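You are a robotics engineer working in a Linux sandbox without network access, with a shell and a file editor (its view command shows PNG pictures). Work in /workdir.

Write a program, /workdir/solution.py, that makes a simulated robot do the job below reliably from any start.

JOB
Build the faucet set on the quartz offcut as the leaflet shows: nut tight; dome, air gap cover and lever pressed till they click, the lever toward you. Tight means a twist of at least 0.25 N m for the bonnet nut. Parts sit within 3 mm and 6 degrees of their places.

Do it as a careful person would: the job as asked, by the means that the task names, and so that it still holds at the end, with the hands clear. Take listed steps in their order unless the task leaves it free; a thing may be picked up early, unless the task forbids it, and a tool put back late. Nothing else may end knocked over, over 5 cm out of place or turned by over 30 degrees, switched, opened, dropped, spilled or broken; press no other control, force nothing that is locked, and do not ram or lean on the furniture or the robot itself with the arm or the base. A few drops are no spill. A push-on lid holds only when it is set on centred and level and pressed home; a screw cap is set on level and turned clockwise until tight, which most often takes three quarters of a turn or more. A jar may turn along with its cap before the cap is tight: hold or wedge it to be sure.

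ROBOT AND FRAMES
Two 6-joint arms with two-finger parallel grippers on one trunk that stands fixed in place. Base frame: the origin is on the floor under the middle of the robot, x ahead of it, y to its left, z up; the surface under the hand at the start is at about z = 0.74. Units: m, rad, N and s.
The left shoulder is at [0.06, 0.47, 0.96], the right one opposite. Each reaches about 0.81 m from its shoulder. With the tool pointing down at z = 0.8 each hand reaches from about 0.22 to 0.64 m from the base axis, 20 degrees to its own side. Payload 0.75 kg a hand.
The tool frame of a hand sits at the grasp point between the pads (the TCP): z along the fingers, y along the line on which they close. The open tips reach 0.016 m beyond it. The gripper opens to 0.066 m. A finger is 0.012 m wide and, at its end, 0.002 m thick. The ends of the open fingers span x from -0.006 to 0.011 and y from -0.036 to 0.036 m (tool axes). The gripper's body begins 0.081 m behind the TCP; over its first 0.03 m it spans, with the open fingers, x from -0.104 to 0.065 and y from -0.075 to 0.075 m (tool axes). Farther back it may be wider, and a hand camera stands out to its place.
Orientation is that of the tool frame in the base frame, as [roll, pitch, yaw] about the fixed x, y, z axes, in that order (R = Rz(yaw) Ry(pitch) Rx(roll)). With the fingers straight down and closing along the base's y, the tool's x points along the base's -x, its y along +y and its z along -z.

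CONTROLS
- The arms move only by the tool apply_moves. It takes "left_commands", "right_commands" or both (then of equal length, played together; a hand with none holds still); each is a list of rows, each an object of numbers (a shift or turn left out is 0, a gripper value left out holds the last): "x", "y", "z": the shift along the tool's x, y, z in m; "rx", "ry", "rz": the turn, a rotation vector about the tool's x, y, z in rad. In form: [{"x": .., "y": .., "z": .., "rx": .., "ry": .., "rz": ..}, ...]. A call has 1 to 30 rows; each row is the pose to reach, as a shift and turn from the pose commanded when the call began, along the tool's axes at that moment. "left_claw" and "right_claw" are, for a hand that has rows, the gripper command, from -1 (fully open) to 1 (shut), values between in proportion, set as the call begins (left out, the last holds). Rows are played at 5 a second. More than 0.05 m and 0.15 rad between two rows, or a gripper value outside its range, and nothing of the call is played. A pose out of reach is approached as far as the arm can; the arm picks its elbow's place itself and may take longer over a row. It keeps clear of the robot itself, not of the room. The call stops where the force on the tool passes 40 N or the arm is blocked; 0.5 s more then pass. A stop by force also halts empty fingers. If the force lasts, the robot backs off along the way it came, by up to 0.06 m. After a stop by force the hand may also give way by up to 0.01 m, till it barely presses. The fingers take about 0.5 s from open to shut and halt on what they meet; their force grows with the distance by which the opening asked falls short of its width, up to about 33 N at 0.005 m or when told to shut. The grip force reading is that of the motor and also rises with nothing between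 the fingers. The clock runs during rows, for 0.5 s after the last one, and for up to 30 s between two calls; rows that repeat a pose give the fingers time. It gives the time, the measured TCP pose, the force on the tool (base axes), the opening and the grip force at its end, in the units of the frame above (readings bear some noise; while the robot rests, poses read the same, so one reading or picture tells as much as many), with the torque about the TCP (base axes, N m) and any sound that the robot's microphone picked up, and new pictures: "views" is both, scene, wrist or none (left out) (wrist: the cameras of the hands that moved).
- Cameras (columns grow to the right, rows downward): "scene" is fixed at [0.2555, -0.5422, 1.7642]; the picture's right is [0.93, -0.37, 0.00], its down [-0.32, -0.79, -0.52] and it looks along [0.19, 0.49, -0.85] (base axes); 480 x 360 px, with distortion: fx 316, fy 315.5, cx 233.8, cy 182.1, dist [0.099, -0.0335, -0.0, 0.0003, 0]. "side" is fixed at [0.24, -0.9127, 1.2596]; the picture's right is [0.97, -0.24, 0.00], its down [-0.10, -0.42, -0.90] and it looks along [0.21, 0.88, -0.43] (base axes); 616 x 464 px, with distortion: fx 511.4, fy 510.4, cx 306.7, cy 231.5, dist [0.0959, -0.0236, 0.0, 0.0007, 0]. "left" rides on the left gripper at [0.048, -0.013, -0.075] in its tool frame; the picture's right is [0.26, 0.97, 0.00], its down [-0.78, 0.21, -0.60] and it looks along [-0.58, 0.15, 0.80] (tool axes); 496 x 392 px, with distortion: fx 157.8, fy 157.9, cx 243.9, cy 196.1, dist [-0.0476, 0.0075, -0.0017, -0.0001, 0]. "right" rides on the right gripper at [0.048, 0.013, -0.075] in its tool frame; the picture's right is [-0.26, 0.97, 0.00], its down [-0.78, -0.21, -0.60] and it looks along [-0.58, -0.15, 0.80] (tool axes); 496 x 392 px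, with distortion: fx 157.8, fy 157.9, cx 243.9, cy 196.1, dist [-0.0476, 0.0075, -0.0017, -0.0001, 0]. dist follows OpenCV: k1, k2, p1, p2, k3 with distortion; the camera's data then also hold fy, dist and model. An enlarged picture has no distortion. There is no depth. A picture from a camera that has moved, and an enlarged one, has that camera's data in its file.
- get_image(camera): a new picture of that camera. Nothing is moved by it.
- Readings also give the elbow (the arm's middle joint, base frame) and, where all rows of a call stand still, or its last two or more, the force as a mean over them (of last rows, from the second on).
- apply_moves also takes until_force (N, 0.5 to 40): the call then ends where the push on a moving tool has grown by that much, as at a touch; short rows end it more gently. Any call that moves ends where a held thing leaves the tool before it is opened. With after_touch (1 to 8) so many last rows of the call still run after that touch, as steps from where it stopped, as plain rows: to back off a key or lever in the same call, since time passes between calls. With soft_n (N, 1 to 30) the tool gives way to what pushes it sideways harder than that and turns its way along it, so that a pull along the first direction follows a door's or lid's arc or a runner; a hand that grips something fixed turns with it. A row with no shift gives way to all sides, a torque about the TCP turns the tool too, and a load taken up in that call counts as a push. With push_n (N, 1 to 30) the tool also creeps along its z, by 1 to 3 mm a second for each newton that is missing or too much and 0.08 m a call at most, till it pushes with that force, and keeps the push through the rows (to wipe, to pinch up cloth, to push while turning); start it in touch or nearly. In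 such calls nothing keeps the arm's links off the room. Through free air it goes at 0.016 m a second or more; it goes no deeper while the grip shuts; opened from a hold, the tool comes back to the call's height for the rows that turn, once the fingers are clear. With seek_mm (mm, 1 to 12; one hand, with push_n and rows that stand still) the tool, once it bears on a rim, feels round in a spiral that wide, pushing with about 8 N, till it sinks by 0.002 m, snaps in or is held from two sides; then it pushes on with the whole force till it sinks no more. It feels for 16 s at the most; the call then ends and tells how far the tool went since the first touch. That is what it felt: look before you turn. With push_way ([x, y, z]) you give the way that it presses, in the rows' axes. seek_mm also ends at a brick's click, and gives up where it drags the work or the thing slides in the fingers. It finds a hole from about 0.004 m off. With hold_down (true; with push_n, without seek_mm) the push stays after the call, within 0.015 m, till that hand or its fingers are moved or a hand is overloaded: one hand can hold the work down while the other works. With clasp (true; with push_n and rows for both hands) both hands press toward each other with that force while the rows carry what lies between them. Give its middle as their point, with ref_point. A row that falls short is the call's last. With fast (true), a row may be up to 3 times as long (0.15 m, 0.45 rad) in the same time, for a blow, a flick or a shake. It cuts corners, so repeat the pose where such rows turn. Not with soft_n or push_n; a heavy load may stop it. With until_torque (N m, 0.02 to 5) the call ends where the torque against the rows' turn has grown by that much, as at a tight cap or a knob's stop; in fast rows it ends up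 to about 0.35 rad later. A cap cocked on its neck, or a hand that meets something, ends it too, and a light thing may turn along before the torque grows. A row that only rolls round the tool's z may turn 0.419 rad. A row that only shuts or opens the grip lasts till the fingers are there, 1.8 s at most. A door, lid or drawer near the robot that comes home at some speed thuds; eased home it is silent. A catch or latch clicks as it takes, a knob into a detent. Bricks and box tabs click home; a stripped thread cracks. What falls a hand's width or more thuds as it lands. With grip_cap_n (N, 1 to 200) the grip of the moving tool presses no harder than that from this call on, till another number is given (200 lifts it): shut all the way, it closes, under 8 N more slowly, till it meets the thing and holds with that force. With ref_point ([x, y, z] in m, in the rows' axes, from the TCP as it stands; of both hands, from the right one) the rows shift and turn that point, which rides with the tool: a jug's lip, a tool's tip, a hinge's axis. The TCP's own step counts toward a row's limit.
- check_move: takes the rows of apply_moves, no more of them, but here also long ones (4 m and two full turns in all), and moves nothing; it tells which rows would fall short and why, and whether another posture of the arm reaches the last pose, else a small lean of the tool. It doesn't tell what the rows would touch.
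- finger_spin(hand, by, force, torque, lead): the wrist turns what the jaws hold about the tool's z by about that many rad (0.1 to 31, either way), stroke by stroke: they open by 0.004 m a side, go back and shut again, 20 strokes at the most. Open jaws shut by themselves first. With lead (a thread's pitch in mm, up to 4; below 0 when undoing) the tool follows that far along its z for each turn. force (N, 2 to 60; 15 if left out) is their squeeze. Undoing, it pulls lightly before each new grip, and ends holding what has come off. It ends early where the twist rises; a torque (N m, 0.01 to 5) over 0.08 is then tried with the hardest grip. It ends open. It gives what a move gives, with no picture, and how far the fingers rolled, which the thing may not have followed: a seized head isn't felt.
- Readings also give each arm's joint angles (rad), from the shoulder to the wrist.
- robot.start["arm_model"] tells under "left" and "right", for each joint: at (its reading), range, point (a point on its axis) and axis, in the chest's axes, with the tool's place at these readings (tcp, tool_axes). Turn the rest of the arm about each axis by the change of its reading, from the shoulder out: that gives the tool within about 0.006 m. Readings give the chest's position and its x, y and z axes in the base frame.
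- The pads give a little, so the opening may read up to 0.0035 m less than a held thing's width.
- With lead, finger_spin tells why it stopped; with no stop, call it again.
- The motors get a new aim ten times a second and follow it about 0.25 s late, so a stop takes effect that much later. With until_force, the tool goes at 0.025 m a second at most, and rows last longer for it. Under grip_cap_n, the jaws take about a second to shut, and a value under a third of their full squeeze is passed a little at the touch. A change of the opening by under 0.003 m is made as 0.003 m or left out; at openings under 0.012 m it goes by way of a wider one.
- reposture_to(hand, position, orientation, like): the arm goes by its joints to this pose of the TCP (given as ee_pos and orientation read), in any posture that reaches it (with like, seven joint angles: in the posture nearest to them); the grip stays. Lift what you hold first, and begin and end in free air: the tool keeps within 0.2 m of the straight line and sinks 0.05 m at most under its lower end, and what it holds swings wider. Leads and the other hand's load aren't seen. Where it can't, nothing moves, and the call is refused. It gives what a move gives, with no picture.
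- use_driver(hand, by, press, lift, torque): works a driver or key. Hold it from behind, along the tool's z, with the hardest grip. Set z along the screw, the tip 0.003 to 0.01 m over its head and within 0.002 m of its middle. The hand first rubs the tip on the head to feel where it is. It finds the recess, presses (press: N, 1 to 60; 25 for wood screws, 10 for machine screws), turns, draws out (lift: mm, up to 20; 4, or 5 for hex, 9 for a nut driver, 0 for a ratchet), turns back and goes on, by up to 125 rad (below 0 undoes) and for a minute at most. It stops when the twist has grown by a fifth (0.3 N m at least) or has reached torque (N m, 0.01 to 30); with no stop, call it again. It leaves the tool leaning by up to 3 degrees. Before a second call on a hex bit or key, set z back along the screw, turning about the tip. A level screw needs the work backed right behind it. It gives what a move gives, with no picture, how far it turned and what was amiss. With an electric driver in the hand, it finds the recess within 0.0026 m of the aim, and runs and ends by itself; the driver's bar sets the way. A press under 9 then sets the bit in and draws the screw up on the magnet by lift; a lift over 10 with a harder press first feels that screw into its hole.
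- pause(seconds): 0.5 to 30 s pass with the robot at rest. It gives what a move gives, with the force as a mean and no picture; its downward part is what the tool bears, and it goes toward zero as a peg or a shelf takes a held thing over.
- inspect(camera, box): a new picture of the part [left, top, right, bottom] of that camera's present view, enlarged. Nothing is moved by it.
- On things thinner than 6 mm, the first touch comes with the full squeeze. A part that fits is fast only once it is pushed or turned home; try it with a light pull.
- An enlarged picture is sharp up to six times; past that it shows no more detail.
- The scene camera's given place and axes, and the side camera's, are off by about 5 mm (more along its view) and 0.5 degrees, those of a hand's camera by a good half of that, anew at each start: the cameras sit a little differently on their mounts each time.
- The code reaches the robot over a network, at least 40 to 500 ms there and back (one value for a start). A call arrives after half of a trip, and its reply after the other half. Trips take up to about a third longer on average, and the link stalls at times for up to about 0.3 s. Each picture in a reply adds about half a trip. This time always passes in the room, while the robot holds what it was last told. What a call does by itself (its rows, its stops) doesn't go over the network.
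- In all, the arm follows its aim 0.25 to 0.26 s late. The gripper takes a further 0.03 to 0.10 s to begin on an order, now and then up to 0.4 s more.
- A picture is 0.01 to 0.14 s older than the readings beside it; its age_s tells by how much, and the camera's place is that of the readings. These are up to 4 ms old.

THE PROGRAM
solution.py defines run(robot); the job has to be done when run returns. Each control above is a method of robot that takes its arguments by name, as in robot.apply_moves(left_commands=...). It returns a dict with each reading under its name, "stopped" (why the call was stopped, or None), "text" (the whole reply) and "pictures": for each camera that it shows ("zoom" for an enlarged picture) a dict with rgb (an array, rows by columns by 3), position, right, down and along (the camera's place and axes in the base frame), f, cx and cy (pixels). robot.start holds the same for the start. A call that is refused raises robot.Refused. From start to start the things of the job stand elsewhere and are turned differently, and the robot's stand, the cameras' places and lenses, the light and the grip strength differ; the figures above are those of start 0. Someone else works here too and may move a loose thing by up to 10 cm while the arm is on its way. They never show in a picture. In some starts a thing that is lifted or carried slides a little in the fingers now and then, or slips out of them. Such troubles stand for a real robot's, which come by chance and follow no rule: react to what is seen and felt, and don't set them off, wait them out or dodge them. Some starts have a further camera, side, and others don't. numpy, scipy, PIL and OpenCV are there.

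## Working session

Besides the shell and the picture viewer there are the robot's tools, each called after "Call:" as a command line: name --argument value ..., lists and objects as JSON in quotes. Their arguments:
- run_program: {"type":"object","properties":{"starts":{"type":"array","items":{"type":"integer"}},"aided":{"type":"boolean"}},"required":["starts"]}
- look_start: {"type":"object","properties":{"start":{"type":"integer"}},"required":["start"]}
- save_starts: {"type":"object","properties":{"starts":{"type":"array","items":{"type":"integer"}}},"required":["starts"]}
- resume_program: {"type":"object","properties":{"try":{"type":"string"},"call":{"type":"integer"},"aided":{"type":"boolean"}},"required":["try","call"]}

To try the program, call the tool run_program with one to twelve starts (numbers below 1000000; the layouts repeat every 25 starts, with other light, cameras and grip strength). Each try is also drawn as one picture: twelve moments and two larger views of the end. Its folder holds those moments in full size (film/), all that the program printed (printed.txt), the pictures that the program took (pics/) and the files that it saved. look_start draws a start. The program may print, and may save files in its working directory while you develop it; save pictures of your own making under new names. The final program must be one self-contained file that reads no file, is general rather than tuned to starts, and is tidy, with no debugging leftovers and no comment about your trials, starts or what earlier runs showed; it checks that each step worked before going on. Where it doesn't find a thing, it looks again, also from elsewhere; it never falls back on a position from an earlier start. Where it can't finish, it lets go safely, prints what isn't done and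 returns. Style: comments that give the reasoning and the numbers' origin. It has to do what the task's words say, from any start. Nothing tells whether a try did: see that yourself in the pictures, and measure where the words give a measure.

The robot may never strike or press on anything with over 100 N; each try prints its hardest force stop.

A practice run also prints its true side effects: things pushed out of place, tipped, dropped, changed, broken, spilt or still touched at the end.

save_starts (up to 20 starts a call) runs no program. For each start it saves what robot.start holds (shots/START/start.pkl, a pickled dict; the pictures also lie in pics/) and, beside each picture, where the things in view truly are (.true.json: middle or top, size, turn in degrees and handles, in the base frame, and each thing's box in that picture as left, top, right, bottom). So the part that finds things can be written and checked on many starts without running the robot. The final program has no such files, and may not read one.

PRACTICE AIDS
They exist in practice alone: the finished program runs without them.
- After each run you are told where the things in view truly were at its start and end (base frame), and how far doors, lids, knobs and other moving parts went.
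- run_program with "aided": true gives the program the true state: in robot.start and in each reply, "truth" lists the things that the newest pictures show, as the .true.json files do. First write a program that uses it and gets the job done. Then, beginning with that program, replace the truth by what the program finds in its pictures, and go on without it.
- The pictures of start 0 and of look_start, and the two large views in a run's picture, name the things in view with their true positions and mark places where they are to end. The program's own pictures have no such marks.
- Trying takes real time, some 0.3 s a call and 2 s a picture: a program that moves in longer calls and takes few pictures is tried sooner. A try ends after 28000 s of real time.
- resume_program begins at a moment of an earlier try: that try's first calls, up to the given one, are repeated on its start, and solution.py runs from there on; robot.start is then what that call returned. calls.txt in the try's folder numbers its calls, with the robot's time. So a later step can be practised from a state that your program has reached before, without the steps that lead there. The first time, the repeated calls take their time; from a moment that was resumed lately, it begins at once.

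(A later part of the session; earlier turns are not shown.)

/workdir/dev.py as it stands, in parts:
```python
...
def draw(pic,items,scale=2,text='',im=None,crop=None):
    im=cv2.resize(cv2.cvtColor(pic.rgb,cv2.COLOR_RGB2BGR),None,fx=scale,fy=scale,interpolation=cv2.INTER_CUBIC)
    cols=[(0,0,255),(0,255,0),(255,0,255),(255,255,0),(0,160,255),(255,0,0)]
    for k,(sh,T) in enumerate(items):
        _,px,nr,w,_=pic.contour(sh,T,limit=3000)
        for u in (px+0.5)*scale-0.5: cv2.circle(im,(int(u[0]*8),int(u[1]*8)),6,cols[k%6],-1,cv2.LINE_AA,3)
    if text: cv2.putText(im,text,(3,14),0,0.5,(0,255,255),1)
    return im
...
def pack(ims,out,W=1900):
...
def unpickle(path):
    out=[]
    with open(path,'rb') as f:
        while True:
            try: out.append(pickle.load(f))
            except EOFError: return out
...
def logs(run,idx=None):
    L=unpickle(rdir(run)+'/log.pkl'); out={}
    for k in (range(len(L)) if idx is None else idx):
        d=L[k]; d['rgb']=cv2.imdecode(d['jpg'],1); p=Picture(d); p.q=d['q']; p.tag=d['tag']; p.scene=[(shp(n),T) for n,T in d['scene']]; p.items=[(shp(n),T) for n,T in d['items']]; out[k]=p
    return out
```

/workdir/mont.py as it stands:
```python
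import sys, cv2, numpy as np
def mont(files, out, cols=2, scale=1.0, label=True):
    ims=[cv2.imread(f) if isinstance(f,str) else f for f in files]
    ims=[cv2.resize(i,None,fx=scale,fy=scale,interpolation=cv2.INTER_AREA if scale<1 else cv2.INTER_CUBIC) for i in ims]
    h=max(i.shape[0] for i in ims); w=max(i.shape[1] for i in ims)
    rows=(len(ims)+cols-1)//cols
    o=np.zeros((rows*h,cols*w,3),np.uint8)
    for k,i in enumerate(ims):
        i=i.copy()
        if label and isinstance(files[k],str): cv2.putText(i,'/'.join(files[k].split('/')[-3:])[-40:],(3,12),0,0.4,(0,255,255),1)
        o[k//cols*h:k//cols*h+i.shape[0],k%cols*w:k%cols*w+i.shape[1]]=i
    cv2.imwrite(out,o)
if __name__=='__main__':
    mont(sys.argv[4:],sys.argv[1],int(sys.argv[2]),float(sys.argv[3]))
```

```bash
cd /workdir; ls -l --time-style=full-iso runs/013_*/{cp_cal.pkl,printed.txt}; sed -n '/CHECKPOINT cal/,$p' runs/013_start27/notes.txt | grep -v "held " | cut -c1-210
```

```text
-rw-r--r-- 1 agent agent 2565734 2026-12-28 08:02:35.492855335 +0000 runs/013_start2/cp_cal.pkl
-rw-r--r-- 1 agent agent       0 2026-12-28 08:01:08.362950045 +0000 runs/013_start2/printed.txt
-rw-r--r-- 1 agent agent 2565725 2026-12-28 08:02:59.732959993 +0000 runs/013_start27/cp_cal.pkl
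-rw-r--r-- 1 agent agent       0 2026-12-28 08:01:08.760667170 +0000 runs/013_start27/printed.txt
-rw-r--r-- 1 agent agent 2569542 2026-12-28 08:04:18.739073043 +0000 runs/013_start52/cp_cal.pkl
-rw-r--r-- 1 agent agent       0 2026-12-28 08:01:07.224609509 +0000 runs/013_start52/printed.txt
-rw-r--r-- 1 agent agent 2565728 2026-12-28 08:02:52.476731123 +0000 runs/013_start77/cp_cal.pkl
-rw-r--r-- 1 agent agent    1039 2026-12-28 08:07:10.676624838 +0000 runs/013_start77/printed.txt
[19] CHECKPOINT cal clock=48.00
[19] plan cartridge arm=right final=True tilt=51.00 site=[ 0.  0. 50.  0.  0.  0.]
[21] #8 sight cartridge support=0.53 count=401 off=[-0.2 -0.5  0.8  2.8 -0.6  3. ]
[23] #9 sight cartridge support=0.49 count=393 off=[-0.  -0.4 -0.1 -0.6  0.3  0.6]
[25] at grasp off=[ 0.4 -0.2  0.9 -0.5 -4.4  0.5]
[26] gripped off=[ 0.4  0.1  1.  -4.2 -3.5  5.8] width=23.70 wanted=24.90 force=33.30
[28] CHECKPOINT held0_cartridge clock=62.40
[31] #12 seat cartridge support=(0.45 407) slab=[-0.6  0.9 -0.9  0.1 -6.3  1.2] part=[  0.9   0.   90.3  14.8  23.9 -22. ]
[34] settled ok=True off=[ 0.1 -0.7  0.6  2.7 -2.  -8.2]
[35] down z=76.00 off=[-0.3 -0.1 -1.9  2.5  2.5 -2.1] F=[-2.9 -4.5  2. ] M=[210.  70. -20.] w=23.70
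[36] down z=72.00 off=[-0.1 -0.4 -1.9 -2.9  4.  -2.6] F=[0.6 1.  3.5] M=[-110.   70.  -40.] w=23.70
[37] down z=68.00 off=[-0.  -0.3 -2.6 -0.8 -0.3  0.5] F=[3.1 4.5 1.8] M=[-80. 120. -20.] w=23.70
[38] #14 seat cartridge support=(0.51 484) slab=[-0.6  0.4 -1.1  0.5 -6.2  1.8] part=[ 0.3 -0.1 64.5 -3.2 -7.2  0.9]
[39] down z=58.00 off=[ 0.5 -1.  -2.2  7.4  4.3 -0.3] F=[-4.1 -8.8  2.4] M=[ 150. -180.  170.] w=23.70
[40] down z=48.00 off=[ 0.8 -0.2  4.2  3.4 -7.2 -0.7] F=[-0.9 -3.2  6.6] M=[-80. 190.   0.] w=23.70
[41] #16 seat cartridge support=(0.50 529) slab=[-0.1  0.3 -1.   0.7 -5.4  1.8] part=[  1.3  -0.1  52.   -2.  -13.4  28.9]
[42] press N=6 z=52.08 off=[ 0.9 -0.7  0.  -2.3 -2.6 -5.8] F=[ -5.1 -11.    6.3] M=[130. -50.  60.] w=23.70
[43] press N=14 z=52.05 off=[ 0.5 -1.  -0.   0.3 -0.8  0. ] F=[10.2 12.  11.7] M=[ -70. -190.    0.] w=23.70
[44] relaxed F=[ 5.7  8.1 -0.7] M=[-110. -160. -120.] w=23.70
[45] #18 seat cartridge support=(0.49 531) slab=[-0.4  0.1 -1.   0.8 -6.7  3.8] part=[-0.1 -0.5 51.8  4.1  8.   1.1]
[48] #19 sight cartridge support=0.40 count=332 off=[-0.4  0.6  0.3 -0.   1.1 -2.5]
[48] final T=[-1.3  0.1 51.1  4.9  2.4  2.4]
[48] CHECKPOINT done_cartridge clock=92.30
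[48] plan nut arm=right final=True tilt=37.00 site=[    0.      0.     72.     -0.     -0.  -2879.8]
[51] #20 sight nut support=0.66 count=294 off=[ 1.1 -1.   0.7 13.6 -0.1  4.9]
[53] #21 sight nut support=0.63 count=276 off=[  0.2  -0.1   0.2  -0.9   1.2 -35.2]
[56] at grasp off=[ 0.8  0.2  0.8  0.4 -2.2  1.6]
[57] gripped off=[ 0.7  0.8  0.6 -1.3 -0.5  7. ] width=52.20 wanted=52.70 force=33.60
[59] CHECKPOINT held0_nut clock=110.80
[61] #24 seat nut support=(0.49 486) slab=[-0.6 -0.  -0.3  1.8  1.  -0.8] part=[   -2.2     0.6   132.2   -15.4    -5.1 -2876.5]
[66] #26 seat nut support=(0.55 561) slab=[-0.4  0.2 -0.8  6.4 -4.3  1.8] part=[    0.4    -2.1    88.9   -12.6   -23.7 -2876.1]
[69] settled ok=True off=[ 0.1  0.6 -0.7  1.5 -0.1 -3.4]
[70] down z=85.00 off=[-0.7 -0.6 -3.5 -1.4 -0.   6.2] F=[0.8 0.6 2.1] M=[ 10.  10. -50.] w=52.20
[71] down z=81.00 off=[ -0.2  -1.6  -2.8 -10.5   7.   -0.7] F=[-10.8 -12.3  -2.1] M=[  70. -120.   90.] w=52.20
[72] down z=77.00 off=[-0.7 -0.  -3.  -1.2  3.6  2.8] F=[3.6 3.3 1. ] M=[-260.   40.  -60.] w=52.50
[73] #28 seat nut support=(0.54 501) slab=[-1.1  0.  -1.   6.1 -3.3  3.2] part=[    0.4     0.5    74.1   -10.7    -4.7 -2875.5]
[74] down z=70.00 off=[ 0.8  0.7  4.3  6.6 -7.5 -0.2] F=[10.3  9.2  2.5] M=[-120.  340.  100.] w=52.50
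[75] #30 seat nut support=(0.54 487) slab=[-0.8  0.1 -1.   6.2 -4.8  2.6] part=[    0.4     0.4    74.2    -8.5    -6.5 -2884.1]
[76] press N=4 z=74.44 off=[ 0.4  0.5  0.3 -0.5  0.9 -0. ] F=[11.2 12.6  0.8] M=[  30.   40. -120.] w=52.50
[77] relaxed F=[11.3 11.9 -1.3] M=[ 20. 370. 140.] w=52.50
[78] #32 seat nut support=(0.55 489) slab=[-1.   0.  -1.   5.1 -3.9  3.7] part=[    0.4     0.4    74.2    -9.1    -6.6 -2890.3]
[78] CHECKPOINT nut_on clock=136.80
[78] awk aw=[inf inf inf inf inf inf inf inf inf inf 0.8 0.4 0.1 0.  0.  0.  0.  0.  0.  0.  0.  0.  0.  0.  0.  0.  0.  0.  0.1 0.3 0.7 inf inf inf inf inf inf inf inf inf inf]
[79] stroke k=0 total=-15.00 z=73.29 off=[ 0.1  0.2  0.1  0.1  2.2 -4.5] roll=25.15 F=[-5.4 -8.2  2.5] M=[360. -40. 130.] w=52.50
[80] stroke k=0 total=-30.00 z=73.21 off=[-0.   0.1 -0.1  1.1  1.5 -6.4] roll=12.03 F=[ -7.1 -11.8   2.6] M=[120.  90. 190.] w=52.50
[81] stroke k=0 total=-45.00 z=72.95 off=[-0.1 -0.1 -0.3  1.   1.6 -3.1] roll=55.89 F=[ -8.8 -14.9   1.3] M=[330. -80. 200.] w=52.50
[82] #34 seat nut support=(0.50 436) slab=[-1.3  0.1 -0.8 -0.6 -6.   2.4] part=[   0.7   -0.2   73.7    7.8    2.2 2599.7]
[86] stroke k=1 total=-75.00 z=74.06 off=[-0.1 -0.1  0.2 -1.5 -2.5  1. ] roll=75.29 F=[12.6 11.6  1.5] M=[-120.  150.  140.] w=52.50
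[87] stroke k=1 total=-105.00 z=73.73 off=[-0.1  0.  -0.3 -1.1  4.5  0.8] roll=149.54 F=[-8.  -9.8  3.2] M=[ 230. -100.  100.] w=52.50
[88] stroke k=1 total=-135.00 z=73.51 off=[-0.5 -0.3 -0.2  1.5  0.8 -6.5] roll=0.52 F=[ -8.6 -14.2   2.5] M=[ 260. -130.  200.] w=52.50
[89] #36 seat nut support=(0.50 440) slab=[-1.4  0.1 -0.7  0.1 -6.6  2.7] part=[   0.7   -0.3   73.3    8.     3.4 2590.6]
[93] stroke k=2 total=-165.00 z=72.99 off=[-0.2 -0.3  0.3 -0.8 -1.1  0.2] roll=74.46 F=[13.7 10.5  1.8] M=[-140.  120.  100.] w=52.50
[94] stroke k=2 total=-195.00 z=72.74 off=[-0.6 -0.2 -0.2 -2.3  6.2  0.9] roll=162.06 F=[-7.  -9.9  3.3] M=[280. -90. 120.] w=52.50
[95] stroke k=2 total=-225.00 z=72.43 off=[-0.7 -0.  -0.3 -0.6  2.7 -4.2] roll=52.37 F=[ -8.4 -12.1   2.7] M=[140. 180. 220.] w=52.50
[96] #38 seat nut support=(0.51 440) slab=[-1.2 -0.  -1.  -1.3 -6.4  1.8] part=[   0.7   -0.2   72.9    7.8    3.4 2595.9]
[100] stroke k=3 total=-255.00 z=73.15 off=[-0.1 -0.2 -0.2 -2.4 -0.3  2.6] roll=95.07 F=[12.6 10.8  1. ] M=[-150.    0.  130.] w=52.50
[101] stroke k=3 total=-285.00 z=72.78 off=[-0.3 -0.3 -0.4  0.3  2.  -1.6] roll=58.01 F=[-5.8 -9.4  3.3] M=[110. 100. 120.] w=52.50
[102] stroke k=3 total=-315.00 z=72.39 off=[-0.6 -0.1 -0.4  1.5  2.8 -6.3] roll=23.50 F=[ -8.2 -13.3   3.5] M=[160. 140. 190.] w=52.50
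[103] #40 seat nut support=(0.50 434) slab=[-1.   0.  -0.7 -0.3 -7.   1.6] part=[   0.7   -0.3   72.5    6.5    2.7 2590.9]
[107] stroke k=4 total=-345.00 z=72.49 off=[-0.1 -0.5 -0.1 -0.5 -1.4  4.3] roll=166.61 F=[12.5 10.1  1.2] M=[-140.   30.  140.] w=52.50
[108] stroke k=4 total=-375.00 z=72.57 off=[-0.5 -0.4  0.1 -4.6  7.1 -0. ] roll=169.28 F=[-6.1 -9.   3.6] M=[ 70.  90. 140.] w=52.50
[109] stroke k=4 total=-405.00 z=72.30 off=[-0.7 -0.4 -0.3 -0.   6.7 -5.2] roll=85.95 F=[-10.5 -15.5   2.1] M=[340. -80. 130.] w=52.50
[110] #42 seat nut support=(0.51 447) slab=[-1.3  0.1 -0.8 -0.4 -6.7  3. ] part=[   0.7   -0.3   72.     7.3    3.7 2589.1]
[114] stroke k=5 total=-435.00 z=72.53 off=[ 0.  -0.  -0.1  2.4 -2.9  8.2] roll=269.31 F=[12.5 11.7  2.2] M=[-130.   50.  150.] w=52.20
[115] stroke k=5 total=-465.00 z=72.59 off=[-0.1 -0.   0.1  0.6  1.9  2.6] roll=146.02 F=[-6.  -8.1  3. ] M=[100.  20. 150.] w=52.20
[116] stroke k=5 total=-495.00 z=72.07 off=[-0.5 -0.2 -0.5  0.6  8.9 -7.1] roll=103.09 F=[ -9.7 -15.1   2.3] M=[380.   0. 160.] w=52.20
[117] #44 seat nut support=(0.50 443) slab=[-1.4 -0.2 -0.9 -1.1 -6.5  2.4] part=[   0.7   -0.3   71.6    8.4    4.1 2586. ]
[121] stroke k=6 total=-525.00 z=72.54 off=[ 0.4  1.2  0.1  7.2 -7.7  1.8] roll=186.68 F=[17.8 15.  -1.9] M=[ 90. 220. 150.] w=51.90
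[122] stroke k=6 total=-555.00 z=72.70 off=[ 0.7  0.5  0.2  4.5  2.7 -5.9] roll=23.85 F=[-4.7 -7.8  1.4] M=[420.  20. 150.] w=51.90
[123] stroke k=6 total=-585.00 z=72.34 off=[ 0.6 -0.4 -0.4  4.8 -0.2 -4.6] roll=7.88 F=[ -7.  -13.1   1.7] M=[300.   0. 210.] w=51.60
[124] #46 seat nut support=(0.51 429) slab=[-1.4 -0.1 -1.  -0.2 -7.   2.8] part=[   0.6   -0.2   71.3   10.5    2.6 2587.8]
[128] stroke k=7 total=-615.00 z=71.90 off=[ 0.  -0.1 -0.   2.  -0.7  2.9] roll=162.13 F=[13.1 11.3  1.1] M=[ 60. 190. 140.] w=51.60
[129] stroke k=7 total=-645.00 z=71.75 off=[-0.3  0.1 -0.1  0.4  3.5 -3.2] roll=51.84 F=[-6.3 -8.9  2.1] M=[350. -30. 190.] w=51.30
[130] stroke k=7 total=-675.00 z=71.41 off=[-0.5 -0.3 -0.3  3.2  3.8 -2.6] roll=49.36 F=[ -9.3 -15.1   1. ] M=[ 270. -160.  210.] w=51.30
[131] #48 seat nut support=(0.50 450) slab=[-1.3  0.1 -0.7  0.8 -6.1  4.2] part=[   0.7   -0.2   70.9   11.9    2.1 2585.9]
[135] stroke k=8 total=-705.00 z=71.04 off=[-0.3 -0.4 -0.5  2.4 -2.7  6.5] roll=253.32 F=[11.8 10.3  1.2] M=[ 20.  80. 160.] w=51.00
[136] stroke k=8 total=-735.00 z=71.25 off=[-0.3 -0.3  0.2  1.   5.4 -6.7] roll=22.83 F=[-7.9 -9.5  3. ] M=[490. -20. 150.] w=51.00
[137] stroke k=8 total=-765.00 z=70.80 off=[-0.5 -0.2 -0.4  2.2  7.  -7.5] roll=65.48 F=[-11.  -15.6   2.2] M=[ 520. -150.  190.] w=51.00
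[138] #50 seat nut support=(0.50 447) slab=[-1.5 -0.3 -0.6 -0.6 -5.9  2.4] part=[   0.8   -0.2   70.4   11.3    1.5 2584. ]
[142] stroke k=9 total=-795.00 z=70.59 off=[ 0.   0.2 -0.   3.3 -3.1  6.6] roll=243.20 F=[13.6 12.3  0.9] M=[130. -50. 140.] w=51.00
[143] stroke k=9 total=-825.00 z=70.34 off=[ 0.2  0.  -0.2 -0.4  3.8  1.4] roll=157.14 F=[-5.  -8.2  1.8] M=[130.  50. 150.] w=51.00
[144] stroke k=9 total=-855.00 z=70.15 off=[-0.  -0.4 -0.2  1.9  1.7 -1.7] roll=57.08 F=[ -7.7 -13.1   2.4] M=[100. 130. 190.] w=51.00
[145] #52 seat nut support=(0.51 439) slab=[-1.6  0.1 -0.8  0.9 -5.7  4.4] part=[   0.9   -0.2   70.    10.6   -1.  2581.3]
[149] stroke k=10 total=-885.00 z=71.07 off=[-0.1 -0.  -0.  -1.1 -2.5  3.9] roll=134.02 F=[12.6 11.4 -0.1] M=[120. -70. 160.] w=51.00
[150] stroke k=10 total=-915.00 z=70.99 off=[ 0.1 -0.1 -0.1 -1.1  2.1  2.2] roll=147.34 F=[-6.3 -9.4  3.3] M=[140.  90. 140.] w=51.00
[151] stroke k=10 total=-945.00 z=70.60 off=[-0.1 -0.7 -0.4  2.1 -2.4 -0.1] roll=2.09 F=[ -8.2 -13.7   2.5] M=[-70.  50. 170.] w=50.70
[152] #54 seat nut support=(0.50 441) slab=[-1.4 -0.2 -1.   0.2 -7.4  2.4] part=[   0.8   -0.2   69.6   10.5   -1.5 2587.4]
[156] stroke k=11 total=-975.00 z=70.22 off=[-0.6 -0.5 -0.2 -0.6 -0.9  0.2] roll=87.29 F=[ 7.3  7.1 -0.5] M=[  20. -270. -100.] w=51.00
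[157] stroke k=11 total=-1005.00 z=70.28 off=[-0.5 -0.5  0.1 -1.   2.   4.2] roll=165.80 F=[-7.9 -8.4  2.5] M=[ 240. -100.  170.] w=51.00
[158] stroke k=11 total=-1035.00 z=69.93 off=[-1.  -0.5 -0.3 -0.   4.  -7.4] roll=24.71 F=[-11.1 -15.7   1.9] M=[300. -40. 150.] w=51.00
[159] #56 seat nut support=(0.50 453) slab=[-1.4 -0.2 -0.8 -0.3 -6.1  3.4] part=[   0.8   -0.2   69.2   11.3    0.9 2579.6]
[163] stroke k=12 total=-1065.00 z=69.33 off=[ 0.2  0.2 -0.3  0.4  0.3  4.8] roll=165.17 F=[14.6 12.1  1. ] M=[ 70. 150. 140.] w=51.00
[164] stroke k=12 total=-1095.00 z=69.27 off=[ 0.2 -0.2 -0.  -1.5  7.  -2.2] roll=141.72 F=[-6.1 -9.1  3.1] M=[320.  40. 130.] w=51.00
[165] stroke k=12 total=-1125.00 z=68.91 off=[ 0.  -0.6 -0.4  3.2  4.9 -4.7] roll=59.92 F=[ -8.5 -13.8   1.7] M=[340.  40. 180.] w=51.00
[166] #58 seat nut support=(0.50 440) slab=[-1.5 -0.3 -0.8  0.6 -6.6  3.8] part=[   0.8   -0.2   68.8    9.     3.8 2575.3]
[170] stroke k=13 total=-1155.00 z=68.21 off=[-0.2 -1.  -0.2 -3.4  4.   3.3] roll=117.65 F=[12.2 10.4  2.6] M=[-20. 240. 180.] w=51.00
[171] stroke k=13 total=-1185.00 z=68.24 off=[-0.6 -0.5  0.  -0.6  8.1 -8. ] roll=24.23 F=[-5.2 -8.5  4.9] M=[310. 230. 130.] w=51.00
[172] stroke k=13 total=-1215.00 z=67.73 off=[-1.1 -0.5 -0.5  2.2  9.  -5.2] roll=76.23 F=[-10.  -14.7   1.7] M=[380.  30. 180.] w=50.70
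[173] #60 seat nut support=(0.50 460) slab=[-1.6 -0.3 -0.7 -0.4 -5.7  2.7] part=[   0.9   -0.3   68.4    7.3    4.7 2577.6]
[179] #61 sight nut support=0.57 count=198 off=[-0.8 -1.  -1.1  1.9  6.2 10.6]
[179] final T=[   -1.6    -0.5    67.7     3.7    11.6 -2106. ]
[179] CHECKPOINT done_nut clock=358.80
[179] plan dome arm=right final=True tilt=37.00 site=[    0.     0.    90.     0.     0. -1309.]
[182] #62 sight dome support=0.52 count=203 off=[  2.7  -2.    0.8   2.7   1.7 -60.3]
[184] #63 sight dome support=0.57 count=197 off=[-0.4  0.1  0.2 -3.  -2.9 12.2]
[188] at grasp off=[-0.2 -0.6  0.4 -4.   2.9  0. ]
[189] gripped off=[-0.3 -0.7  0.4 -5.2  5.7  2.6] width=49.50 wanted=52.40 force=33.00
[191] CHECKPOINT held0_dome clock=379.30
[193] #66 seat dome support=(0.46 252) slab=[-0.4  1.4 -2.3 -1.3 -1.4  1.7] part=[   -2.1    -1.3   136.    -16.5     4.1 -1304.5]
[196] #68 seat dome support=(0.54 358) slab=[-1.5 -0.4 -0.9  3.5 -4.9  0.9] part=[    1.7     0.7   107.4    -7.4    -1.8 -1313.7]
[200] settled ok=False off=[-0.3  0.7 -0.6  1.9  3.1  1. ]
[201] down z=105.00 off=[-0.2  0.1 -1.4  2.9 -0.2  4. ] F=[2.5 1.9 3.1] M=[-180.   90.   50.] w=49.50
[202] down z=101.00 off=[ 0.2  0.1  0.9  2.2 -0.6  2.1] F=[0.9 1.2 3.4] M=[-140.   80.   50.] w=49.50
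[203] down z=97.00 off=[ 0.2 -0.3 -2.3  1.8 -0.8 -1.2] F=[-5.3 -7.8 -0.2] M=[250. -80.  80.] w=49.50
[204] #70 seat dome support=(0.54 441) slab=[-1.4 -0.1 -1.   6.  -5.8  2.5] part=[   -0.     -0.2    94.7    -8.8     4.1 -1311.7]
[205] down z=88.00 off=[ 1.5  1.2  5.8  5.9 -8.8  3.6] F=[4.1 4.9 9.3] M=[-270.  220.   20.] w=49.50
[206] #72 seat dome support=(0.53 417) slab=[-1.6 -0.  -0.9  4.7 -3.7  1. ] part=[    1.5     1.     93.7    -7.3     6.5 -1300.1]
[207] press N=6 z=94.02 off=[ 0.2 -0.5  0.3 -0.2 -2.6  1.5] F=[13.1 14.6  4.3] M=[-40.  10.  30.] w=49.50
[208] press N=12 z=93.84 off=[  0.4  -0.4  -0.2  -3.4   4.8 -10.2] F=[ 0.1 -1.9 11.1] M=[ 290. -110.  170.] w=49.50
[209] press N=18 z=94.12 off=[-0.6 -0.9  0.3 -3.5  3.8 -0.1] F=[18.4 19.5 12.5] M=[ 130.  100. -200.] w=49.50
[210] press N=24 z=93.47 off=[-0.8 -1.3 -0.6 -6.2  2.2 -1.8] F=[ 8.3  6.9 23.3] M=[ 470. -320.  170.] w=49.50
[211] press N=30 z=93.09 off=[-1.  -1.3 -0.4 -4.9  5.6 -4.2] F=[ 5.5  4.3 26.2] M=[ 510. -250.  120.] w=49.20
[212] relaxed F=[-8.2 -8.8  3.3] M=[-140. -190.  -20.] w=49.20
[213] #74 seat dome support=(0.54 442) slab=[-1.6 -0.4 -1.2  4.6 -5.1  2.3] part=[    0.5     0.1    93.2   -15.8     0.4 -1316. ]
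[216] #75 sight dome support=0.65 count=161 off=[ 0.6  0.6 -0.7  2.6 -0.3 11.5]
[216] final T=[   -1.     -0.2    91.3    -6.1     0.6 -1302.2]
[216] CHECKPOINT done_dome clock=414.60
[216] plan lever arm=right final=False tilt=22.00 site=[ -185.6   -33.6   -67.5     0.      0.  -1047.2]
[218] #76 sight lever support=0.59 count=255 off=[ 1.3 -0.8 -0.  11.9 -5.3  6.9]
[220] #77 sight lever support=0.54 count=244 off=[-0.3 -0.2  0.1 -3.   0.  -5.2]
[223] at grasp off=[-0.3  0.7  0.5  3.6  5.1  1.9]
[224] gripped off=[-0.   0.9  0.4  1.9  4.6  4.2] width=37.80 wanted=39.00 force=32.90
[226] CHECKPOINT held0_lever clock=429.10
[231] put off=[ 0.9  1.2  1.1  1.6 -2.3  5.2] F=[-8.  -9.2  3.1]
[233] plan lever arm=right final=True tilt=37.00 site=[  0.   0. 105.   0.   0.   0.]
[236] #80 sight lever support=0.54 count=152 off=[  1.4  -1.   -0.3 -40.9 -29.4   1.1]
[238] #81 sight lever support=0.53 count=176 off=[-0.8 -0.5 -0.1  1.  36.4 -7.2]
[243] at grasp off=[-0.1 -0.7  0.5  3.8  2.1 -1.3]
[244] gripped off=[-0.7 -1.1  1.3  1.2 -2.3 -3.3] width=37.50 wanted=39.00 force=33.20
[246] CHECKPOINT held1_lever clock=464.80
[248] #84 seat lever support=(0.41 274) slab=[-1.5 -0.3 -1.1  0.4 -7.1  1.3] part=[  5.4  -0.6 137.7 -20.3  12.9  12. ]
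[251] settled ok=True off=[ 0.3 -0.5 -0.2  2.  -5.6 -3.5]
[252] down z=123.00 off=[-0.  -0.2 -2.5  1.8  3.1  3.9] F=[-4.5 -5.4  0.6] M=[-80.  50. -60.] w=37.20
[253] down z=119.00 off=[ 0.2 -0.5 -1.9 -0.7  3.9  2.2] F=[1.9 1.2 3.3] M=[-130.   50.   10.] w=37.20
[254] down z=115.00 off=[ 0.4 -0.6 -1.8 -2.1  5.7 -2.2] F=[ 0.8 -0.7  2.9] M=[-140.   90.   20.] w=37.20
[255] #86 seat lever support=(0.45 294) slab=[-1.5 -0.6 -1.5 -2.1 -2.8  1.4] part=[  0.1   0.3 113.7  87.6 -54.2  -3.1]
[256] down z=103.00 off=[ 0.1  1.1  6.7 11.  -6.2  4.1] F=[-10.  -13.6   0.9] M=[ 130. -120.  -90.] w=37.20
[257] #88 seat lever support=(0.43 316) slab=[-1.6 -0.5 -1.4 -2.8 -1.4  1.3] part=[  0.3   1.1 109.4  -0.7 -20.3   2.8]
[258] press N=6 z=109.15 off=[ 0.1  0.2 -0.3 -6.1  1.   5.4] F=[-6.  -8.   8.7] M=[200. -60. -70.] w=37.20
[259] press N=12 z=109.21 off=[-0.6 -1.2  0.1 -6.4  2.6 -2.2] F=[12.2 12.8 10.6] M=[110. -20.  10.] w=37.20
[260] press N=18 z=109.03 off=[-0.5 -1.5 -0.2  0.9  1.9 -8.1] F=[10.2 12.4 20.6] M=[-90. 140. -10.] w=37.20
[261] press N=24 z=108.97 off=[-0.4 -1.5 -0.1 -4.6  8.9 -5.5] F=[-4.7 -8.  20. ] M=[ 520. -160.    0.] w=37.20
[262]    -> stopped=stopped in row 5 (right hand): the force on the tool passed its limit at 40 N (the readings are from after the stop); the commanded pose is now the measured one sound=[]
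[262] press N=30 z=102.72 off=[-3.7 -1.8 -6.2 -9.3 23.  -8.9] F=[-3.7 -3.4 -0.3] M=[ 90. -30. -60.] w=35.70
[263] relaxed F=[-3.2 -2.8  0.1] M=[ 80. -40. -50.] w=35.70
[264] #90 seat lever support=(0.30 304) slab=[-1.6 -1.3 -0.8  2.4 -1.9  2.4] part=[   0.4    2.6  103.2  166.2 -291.6   -0.9]
[267] #91 sight lever support=0.39 count=175 off=[   5.2   -0.1    3.2 -175.   166.5   52.5]
[267] final T=[   3.8    1.   105.6    2.5 -121.6   64.4]
[267] CHECKPOINT done_lever clock=495.10
```

```bash
cd /workdir; for s in 52 77; do sed -n '/CHECKPOINT cal/,$p' runs/013_start$s/notes.txt | cut -c1-170; done; sed -n '/plan spout/,$p' runs/013_start2/notes.txt | cut -c1-170 | grep -v "down z"; python3 - <<'E'
from dev import *
import collections
for s in (2,27,52,77):
    c=collections.Counter()
    for n,name,kw,r,t in unpickle(f'runs/013_start{s}/calls.pkl'):
        if name!='inspect':
            for k in r:
                if not k.startswith(('left','right','chest')): c[k]+=1
    print(c)
E
```

```text
[32] CHECKPOINT cal clock=84.40
[32] plan air gap cover arm=right final=True tilt=58.00 site=[   0.    95.     3.     0.     0.  2879.8]
[34] #14 sight air gap cover support=0.36 count=140 off=[  2.1   0.1  -1.7   6.5 -10.7 -52.3]
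[36] #15 sight air gap cover support=0.45 count=130 off=[ -0.9  -1.1   0.5  -6.8   1.9 123.6]
[38] at grasp off=[ 0.5  0.   1.7 -4.4 -0.3  1.5]
[39] gripped off=[  1.5  -1.2   1.5  -1.3 -10.3   2.2] width=43.00 wanted=45.00 force=32.60
[41] #16 held air gap cover support=0.39 off=[ -0.9  -1.4   1.4  -8.  -17.7  -5.9]
[41] CHECKPOINT held0_air_gap_cover clock=98.00
[43] #17 held air gap cover support=0.44 off=[ 0.4 -0.5 -0.4 11.9  8.5  1.7]
[43] #18 seat air gap cover support=(0.47 203) slab=[ 1.2 -0.2 -1.5  0.2  1.6  1.3] part=[  -4.     4.    57.8   -0.9    0.4 2873.6]
[47] settled ok=False off=[ 0.6  0.8  1.2  3.5 -6.1  3.2]
[48] down z=42.00 off=[-0.2 -1.4 -2.1 -3.6  0.1 -2. ] F=[2.  2.3 2.6] M=[-70.  20. -40.] w=43.00
[49] down z=38.00 off=[-0.2  0.9  0.1  7.4  4.3 -1.5] F=[ -8.9 -15.9   3.5] M=[120.  20.  50.] w=43.00
[50] down z=34.00 off=[ 0.5 -0.1  0.2  5.2 -5.3  1.2] F=[ 1.2 -0.3  2.5] M=[  90. -180.  170.] w=43.00
[51] #19 held air gap cover support=0.42 off=[-0.1  0.1  0.6 -1.8 -8.9  3.4]
[51] #20 seat air gap cover support=(0.49 239) slab=[ 0.4 -0.4 -1.5  0.7 -2.5 -5.3] part=[   1.4    0.7   34.1   -7.7  -19.4 2887.3]
[52] down z=23.00 off=[ 0.3 -0.3 -0.6 -1.8 -1.6 -3.2] F=[ -5.7 -12.9   2.9] M=[ 30. -10. 110.] w=43.00
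[53] down z=12.00 off=[ 0.3  0.2  2.4  6.4 -2.9  3.1] F=[1.9 2.6 4.3] M=[-20. -40. -40.] w=43.00
[54] down z=1.00 off=[ 1.2 -0.   2.   3.7  0.  -0.7] F=[ -6.8 -12.5   6.2] M=[-30.  10. 100.] w=42.80
[55] #21 held air gap cover support=0.47 off=[  0.5  -0.   -0.5   4.6 -33.7  -5.4]
[55] #22 seat air gap cover support=(0.38 166) slab=[ 3.3 -1.2 -1.3  4.3  6.4  1.7] part=[  -1.5    1.3    2.6  -57.6  -23.6 2871.1]
[56] press N=6 z=1.64 off=[-2.3  1.3 -0.9 -4.7 -0.2  2.9] F=[-7.4 -9.2  9.2] M=[  80. -130.   20.] w=42.80
[57] press N=12 z=1.32 off=[-2.3  1.4 -0.3 -2.7 -6.6 -5.2] F=[-2.3 -0.7 15.7] M=[-220.  110.   40.] w=42.80
[58] press N=18 z=0.08 off=[-2.9  1.1 -1.2 -9.5 -3.4  1.4] F=[ 4.2  9.3 20.6] M=[ -70.   90. -120.] w=42.80
[59] press N=24 z=0.05 off=[-2.9  1.  -0.  -2.9  4.4 -8.4] F=[ -7.2 -11.9  25.1] M=[ 350. -340.  330.] w=42.80
[60] press N=30 z=-0.49 off=[ -3.2   0.9  -0.5 -11.2  -4.2  -3.1] F=[ 7.2 13.1 29.8] M=[490. 110. -20.] w=42.80
[61] relaxed F=[-2.2  1.8  6.5] M=[-120.   80. -180.] w=42.80
[62] #23 held air gap cover support=0.34 off=[-0.6  0.  -0.6 -4.1 22.6  4.9]
[62] #24 seat air gap cover support=(0.36 177) slab=[ 1.7 -0.5 -1.5  0.3  1.4  1.1] part=[  -1.     0.     0.4   31.5   30.6 2886.1]
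[65] #25 sight air gap cover support=0.47 count=117 off=[  0.2   0.2   1.   19.1 -26.2  22.6]
[65] final T=[   0.8   94.7   -0.    -1.2   -1.5 2910.2]
[65] CHECKPOINT done_air_gap_cover clock=138.20
[19] CHECKPOINT cal clock=48.20
[19] plan soap pump arm=right final=False tilt=110.00 site=[ -169.4   -38.4   -42.5  1162.6 -1515.1 -1317.1]
[21] #8 sight soap pump support=0.05 count=351 off=[ -0.1  -5.8   0.4 -63.7 -43.6  25.3]
[23] #9 sight soap pump support=0.04 count=288 off=[  1.   -0.7  -0.4 -43.7  28.2  64.6]
[30] at grasp off=[  1.8   0.5   5.3   2.1 -12.6   0.9]
[31] gripped off=[-4.8 14.1  3.1  5.3  1.3 22. ] width=0.00 wanted=25.80 force=24.30
[33] #10 held soap pump support=0.09 off=[ -9.1  -0.1 -17.8 -18.5 322.2  17.4]
[33] CHECKPOINT held0_soap_pump clock=69.50
[36] #11 held soap pump support=0.16 off=[-18.5   1.9 -11.3  66.4 339.7 -46.9]
[38] put off=[  1.4   2.2   1.7  10.4 -11.3  -1.6] F=[-4.1 -4.   4. ]
[40] plan soap pump arm=right final=True tilt=70.00 site=[   0.   -95.   -30.5    0.     0.  1309. ]
[42] #12 sight soap pump support=0.04 count=336 off=[  4.4   2.1   0.4  44.3  33.8 -39.3]
[44] #13 sight soap pump support=0.06 count=302 off=[ 0.6  1.2  0.4  6.9 25.  -6.1]
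[51] at grasp off=[ -1.8   1.7  24.    3.1 -26.7   2.8]
[52] gripped off=[ -1.3   1.8  24.2   3.9 -30.1   3.7] width=0.00 wanted=25.80 force=26.00
[54] #14 held soap pump support=0.12 off=[ -30.3   -0.5   13.3    2.2 -567.3   -6.4]
[54] CHECKPOINT held1_soap_pump clock=106.90
[56] #15 held soap pump support=0.15 off=[ 24.5  -1.  -12.3  31.9 538.3 -72.1]
[56] #16 seat soap pump support=(0.46 526) slab=[-0.1  0.3  0.5  5.1 -3.   4.8] part=[ -31.     8.6   55.   397.1  365.9 1320.6]
[60] settled ok=False off=[ -8.6   0.5  28.6  10.5 -26.8  -2.6]
[61] down z=14.00 off=[ -7.3   1.5  30.4  12.7 -36.6   1.5] F=[-2.5 -3.9  2.3] M=[-110.  100.  -90.] w=0.00
[62] down z=10.00 off=[ -7.7   1.3  30.9  16.8 -33.6  -0.4] F=[-4.7 -7.9  2.2] M=[-100. -120.    0.] w=0.00
[63] down z=6.00 off=[ -7.8   0.9  30.6  16.8 -31.8  -4.6] F=[-4.9 -7.6  2.6] M=[-130.   20.  -60.] w=0.00
[64] #17 held soap pump support=0.20 off=[ -19.9   -8.4    3.8   67.3 -414.4 -115.3]
[64] #18 seat soap pump support=(0.48 375) slab=[ 0.6  0.5 -0.1  0.9  0.9 -0. ] part=[   1.3  -11.2   54.9 -444.4 -183.5 1229.4]
[66] #19 held soap pump support=0.32 off=[ -17.2   -4.1    1.3   65.3 -371.5  -37.5]
[66] #20 seat soap pump support=(0.53 121) slab=[-0.   0.8 -0.   2.2  8.1 -0.2] part=[   3.4  -20.8  117.5 -809.1 -384.2 1054.1]
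[70] settled ok=False off=[ -6.5   1.9  31.8   4.3 -47.4   9.1]
[71] down z=14.00 off=[ -5.5   2.   35.7   9.2 -47.4   7.9] F=[-6.7 -5.1  1. ] M=[-100.   40. -140.] w=0.00
[72] down z=10.00 off=[ -4.5   2.6  36.4  10.9 -48.4   9.1] F=[-3.9 -4.4  1.5] M=[-50. 110. -70.] w=0.00
[73] down z=6.00 off=[ -3.5   3.7  38.7  12.  -51.2  13.6] F=[-1.8 -1.2  3.6] M=[-100.  120.    0.] w=0.00
[74] #21 held soap pump support=0.12 off=[ 27.1   1.5  -5.4 -18.8 653.6 -24.8]
[74] #22 seat soap pump support=(0.46 633) slab=[ 0.2  0.3  0.5  5.  -3.2  3.4] part=[ -26.    16.1   40.4  538.2  348.3 1496.7]
[76] #23 held soap pump support=0.15 off=[  -4.8    1.6    6.5  -26.9 -191.9  -38.6]
[76] #24 seat soap pump support=(0.42 755) slab=[ 0.3  0.2  0.3  1.8 -1.1  2.6] part=[ -21.1   13.8   79.7  329.8  196.5 1515.8]
[80] settled ok=False off=[ -7.9   0.9  30.3  13.5 -34.5   1.4]
[81] down z=14.00 off=[ -7.6   0.4  31.2  10.7 -35.2  -4.4] F=[-6.3 -9.4  1.1] M=[-50.  20. 130.] w=0.00
[82] down z=10.00 off=[ -6.7   1.3  33.   11.7 -36.2  -3.2] F=[-6.  -7.   2.6] M=[-70.  90. -60.] w=0.00
[83] down z=6.00 off=[ -6.5   1.9  33.4   8.7 -33.8  -1.8] F=[-7.7 -8.8  2.9] M=[-90.  80. -70.] w=0.00
[84] #25 held soap pump support=0.28 off=[ -34.3   -1.7    4.4   23.3 -703.4  -20.9]
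[84] #26 seat soap pump support=(0.50 453) slab=[0.1 0.2 0.1 2.6 2.3 2.5] part=[  16.3  -15.4   62.5 -635.4 -364.6 1033.3]
[76] plan spout arm=left final=True tilt=44.00 site=[    0.      0.     13.8    -0.     -0.  -2094.4]
[78] #28 sight spout support=0.55 count=442 off=[ 1.8 -0.7 -2.2  6.1  0.7  0.8]
[80] #29 sight spout support=0.48 count=457 off=[ 0.3 -0.7  0.6 -5.2  1.4 -7.7]
[82] at grasp off=[-0.4 -0.6  0.6 -0.8 -0.3  0.4]
[83] gripped off=[-0.4 -0.8  0.3 -2.1  1.8 -3. ] width=53.20 wanted=54.00 force=33.10
[85] #30 held spout support=0.52 off=[ 0.  -0.4  1.2 -2.9 -5.7 -5. ]
[85] CHECKPOINT held0_spout clock=131.50
[87] #31 held spout support=0.54 off=[ 0.   0.1 -0.2 -3.3 -3.3  1.1]
[87] #32 seat spout support=(0.47 506) slab=[-0.4 -0.2 -0.1 -2.1 -1.  -1.5] part=[   -3.      0.5    82.5    -8.3    14.4 -2088.6]
[91] settled ok=False off=[-1.1  0.7 -5.4  6.1  4.  -2.8]
[95] #33 held spout support=0.54 off=[ -0.7  -0.1   0.7   1.5 -20.9  -1.4]
[95] #34 seat spout support=(0.47 496) slab=[-0.4 -0.1  0.  -1.4 -0.7 -1.3] part=[    0.2    -0.1    66.7     1.4   -22.2 -2088.3]
[100] #35 held spout support=0.45 off=[ -1.1  -0.2   0.1   6.1 -30.6  -5.3]
[100] #36 seat spout support=(0.43 547) slab=[ 0.1  0.  -0.2 -1.4  3.5 -0.6] part=[    1.4    -1.4    14.6     8.2   -46.8 -2087.7]
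[101] press N=8 z=13.44 off=[ 0.4  0.4 -1.2  2.   7.6  6.4] F=[-4.5  5.5  6. ] M=[-390. -220.  -50.] w=53.20
[102] press N=16 z=13.43 off=[-0.2  0.9  0.   0.7  0.   4. ] F=[ 10.9 -11.6   8.1] M=[-520. -320. -210.] w=53.20
[103] relaxed F=[ 4.  -5.1 -3.6] M=[-160.   10.   20.] w=53.20
[104] #37 held spout support=0.41 off=[ -0.4  -0.1   0.2   2.6 -12.9   3.5]
[104] #38 seat spout support=(0.45 561) slab=[-0.3  0.4 -0.1 -2.1  3.4 -2. ] part=[    0.4    -0.7    14.2     4.9   -16.4 -2095.3]
[107] #39 sight spout support=0.40 count=393 off=[-2.8  0.8  0.5  2.7 34.4  8.3]
[107] final T=[   -2.7     0.6    14.5   -34.4     6.9 -2088.7]
[107] CHECKPOINT done_spout clock=158.70
[107] plan upper bearing ring arm=left final=True tilt=37.00 site=[    0.      0.     61.8     0.      0.  -1570.8]
[109] #40 sight upper bearing ring support=0.71 count=357 off=[ 2.2  0.3 -0.3  3.5 -1.   6.6]
[111] #41 sight upper bearing ring support=0.69 count=355 off=[-0.5  0.3  0.3 -6.2 -1.2 32. ]
[115] at grasp off=[-0.1  0.3  0.6  3.8 -0.9  6.7]
[116] gripped off=[ 1.2 -0.5  1.   4.9  0.2 -1.1] width=50.80 wanted=54.00 force=32.70
[118] #42 held upper bearing ring support=0.60 off=[  0.3  -0.5  -2.2 -38.2   7.2  26.9]
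[118] CHECKPOINT held0_upper_bearing_ring clock=173.90
[120] #43 held upper bearing ring support=0.50 off=[ -0.2   0.    0.2  -4.2 -13.3   1.9]
[120] #44 seat upper bearing ring support=(0.46 359) slab=[-1.2  0.3  0.1 -0.5  1.8  1.2] part=[    1.1    -2.7    92.2     3.7   -30.7 -1568.3]
[124] settled ok=False off=[-0.5 -1.  -0.3 -2.  -1.7 -6.7]
[128] #45 held upper bearing ring support=0.49 off=[-0.1  0.2  0.3 -0.9  0.2  1.6]
[128] #46 seat upper bearing ring support=(0.47 394) slab=[-1.3  1.4  0.1 -4.  -3.   0.5] part=[    0.9    -1.2    67.6     3.5     7.1 -1569.7]
[130] #47 held upper bearing ring support=0.49 off=[0.  0.  0.  0.1 2.8 1. ]
[130] #48 seat upper bearing ring support=(0.46 391) slab=[-1.5  1.5  0.3 -3.7 -2.4  0.3] part=[    0.9    -1.2    67.4     4.2     2.8 -1570.6]
[133] #49 sight upper bearing ring support=0.52 count=232 off=[  0.1   0.5  -5.2 -39.5  16.7  -8. ]
[133] final T=[   -0.6     1.     62.5   -41.    -20.  -1578. ]
[133] CHECKPOINT done_upper_bearing_ring clock=194.20
Counter({'stopped': 96, 'text': 96, 'clock': 96})
Counter({'stopped': 207, 'text': 207, 'clock': 207, 'stops so far': 4, 'heard': 1, 'stopped in row 5 (right hand)': 1})
Counter({'stopped': 43, 'text': 43, 'clock': 43, 'heard': 1})
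Counter({'stopped': 64, 'text': 64, 'clock': 64})
```

```bash
cd /workdir; python3 - <<'E'
from dev import *
for s in (27,52):
    for n,name,kw,r,t in unpickle(f'runs/013_start{s}/calls.pkl'):
        if 'heard' in r: print(s,n,repr(r['heard']),[l for l in r['text'].splitlines() if 'heard' in l], r.get('stops so far'))
a=logs('013_start27',[14,17,19,59,61,71,75,85,87,89,91]); b=logs('013_start52',[14,15,19,23,25]); c=logs('013_start77',[8]); d=logs('013_start2',[35,39,49])
pack([draw(p,p.items[:1],0.8,p.tag) for L in (a,b,c,d) for p in L.values()],'v/a.png',2020)
E
```

```text
27 210 'snap' ['heard: snap'] None
52 58 'snap' ['heard: snap'] None
```

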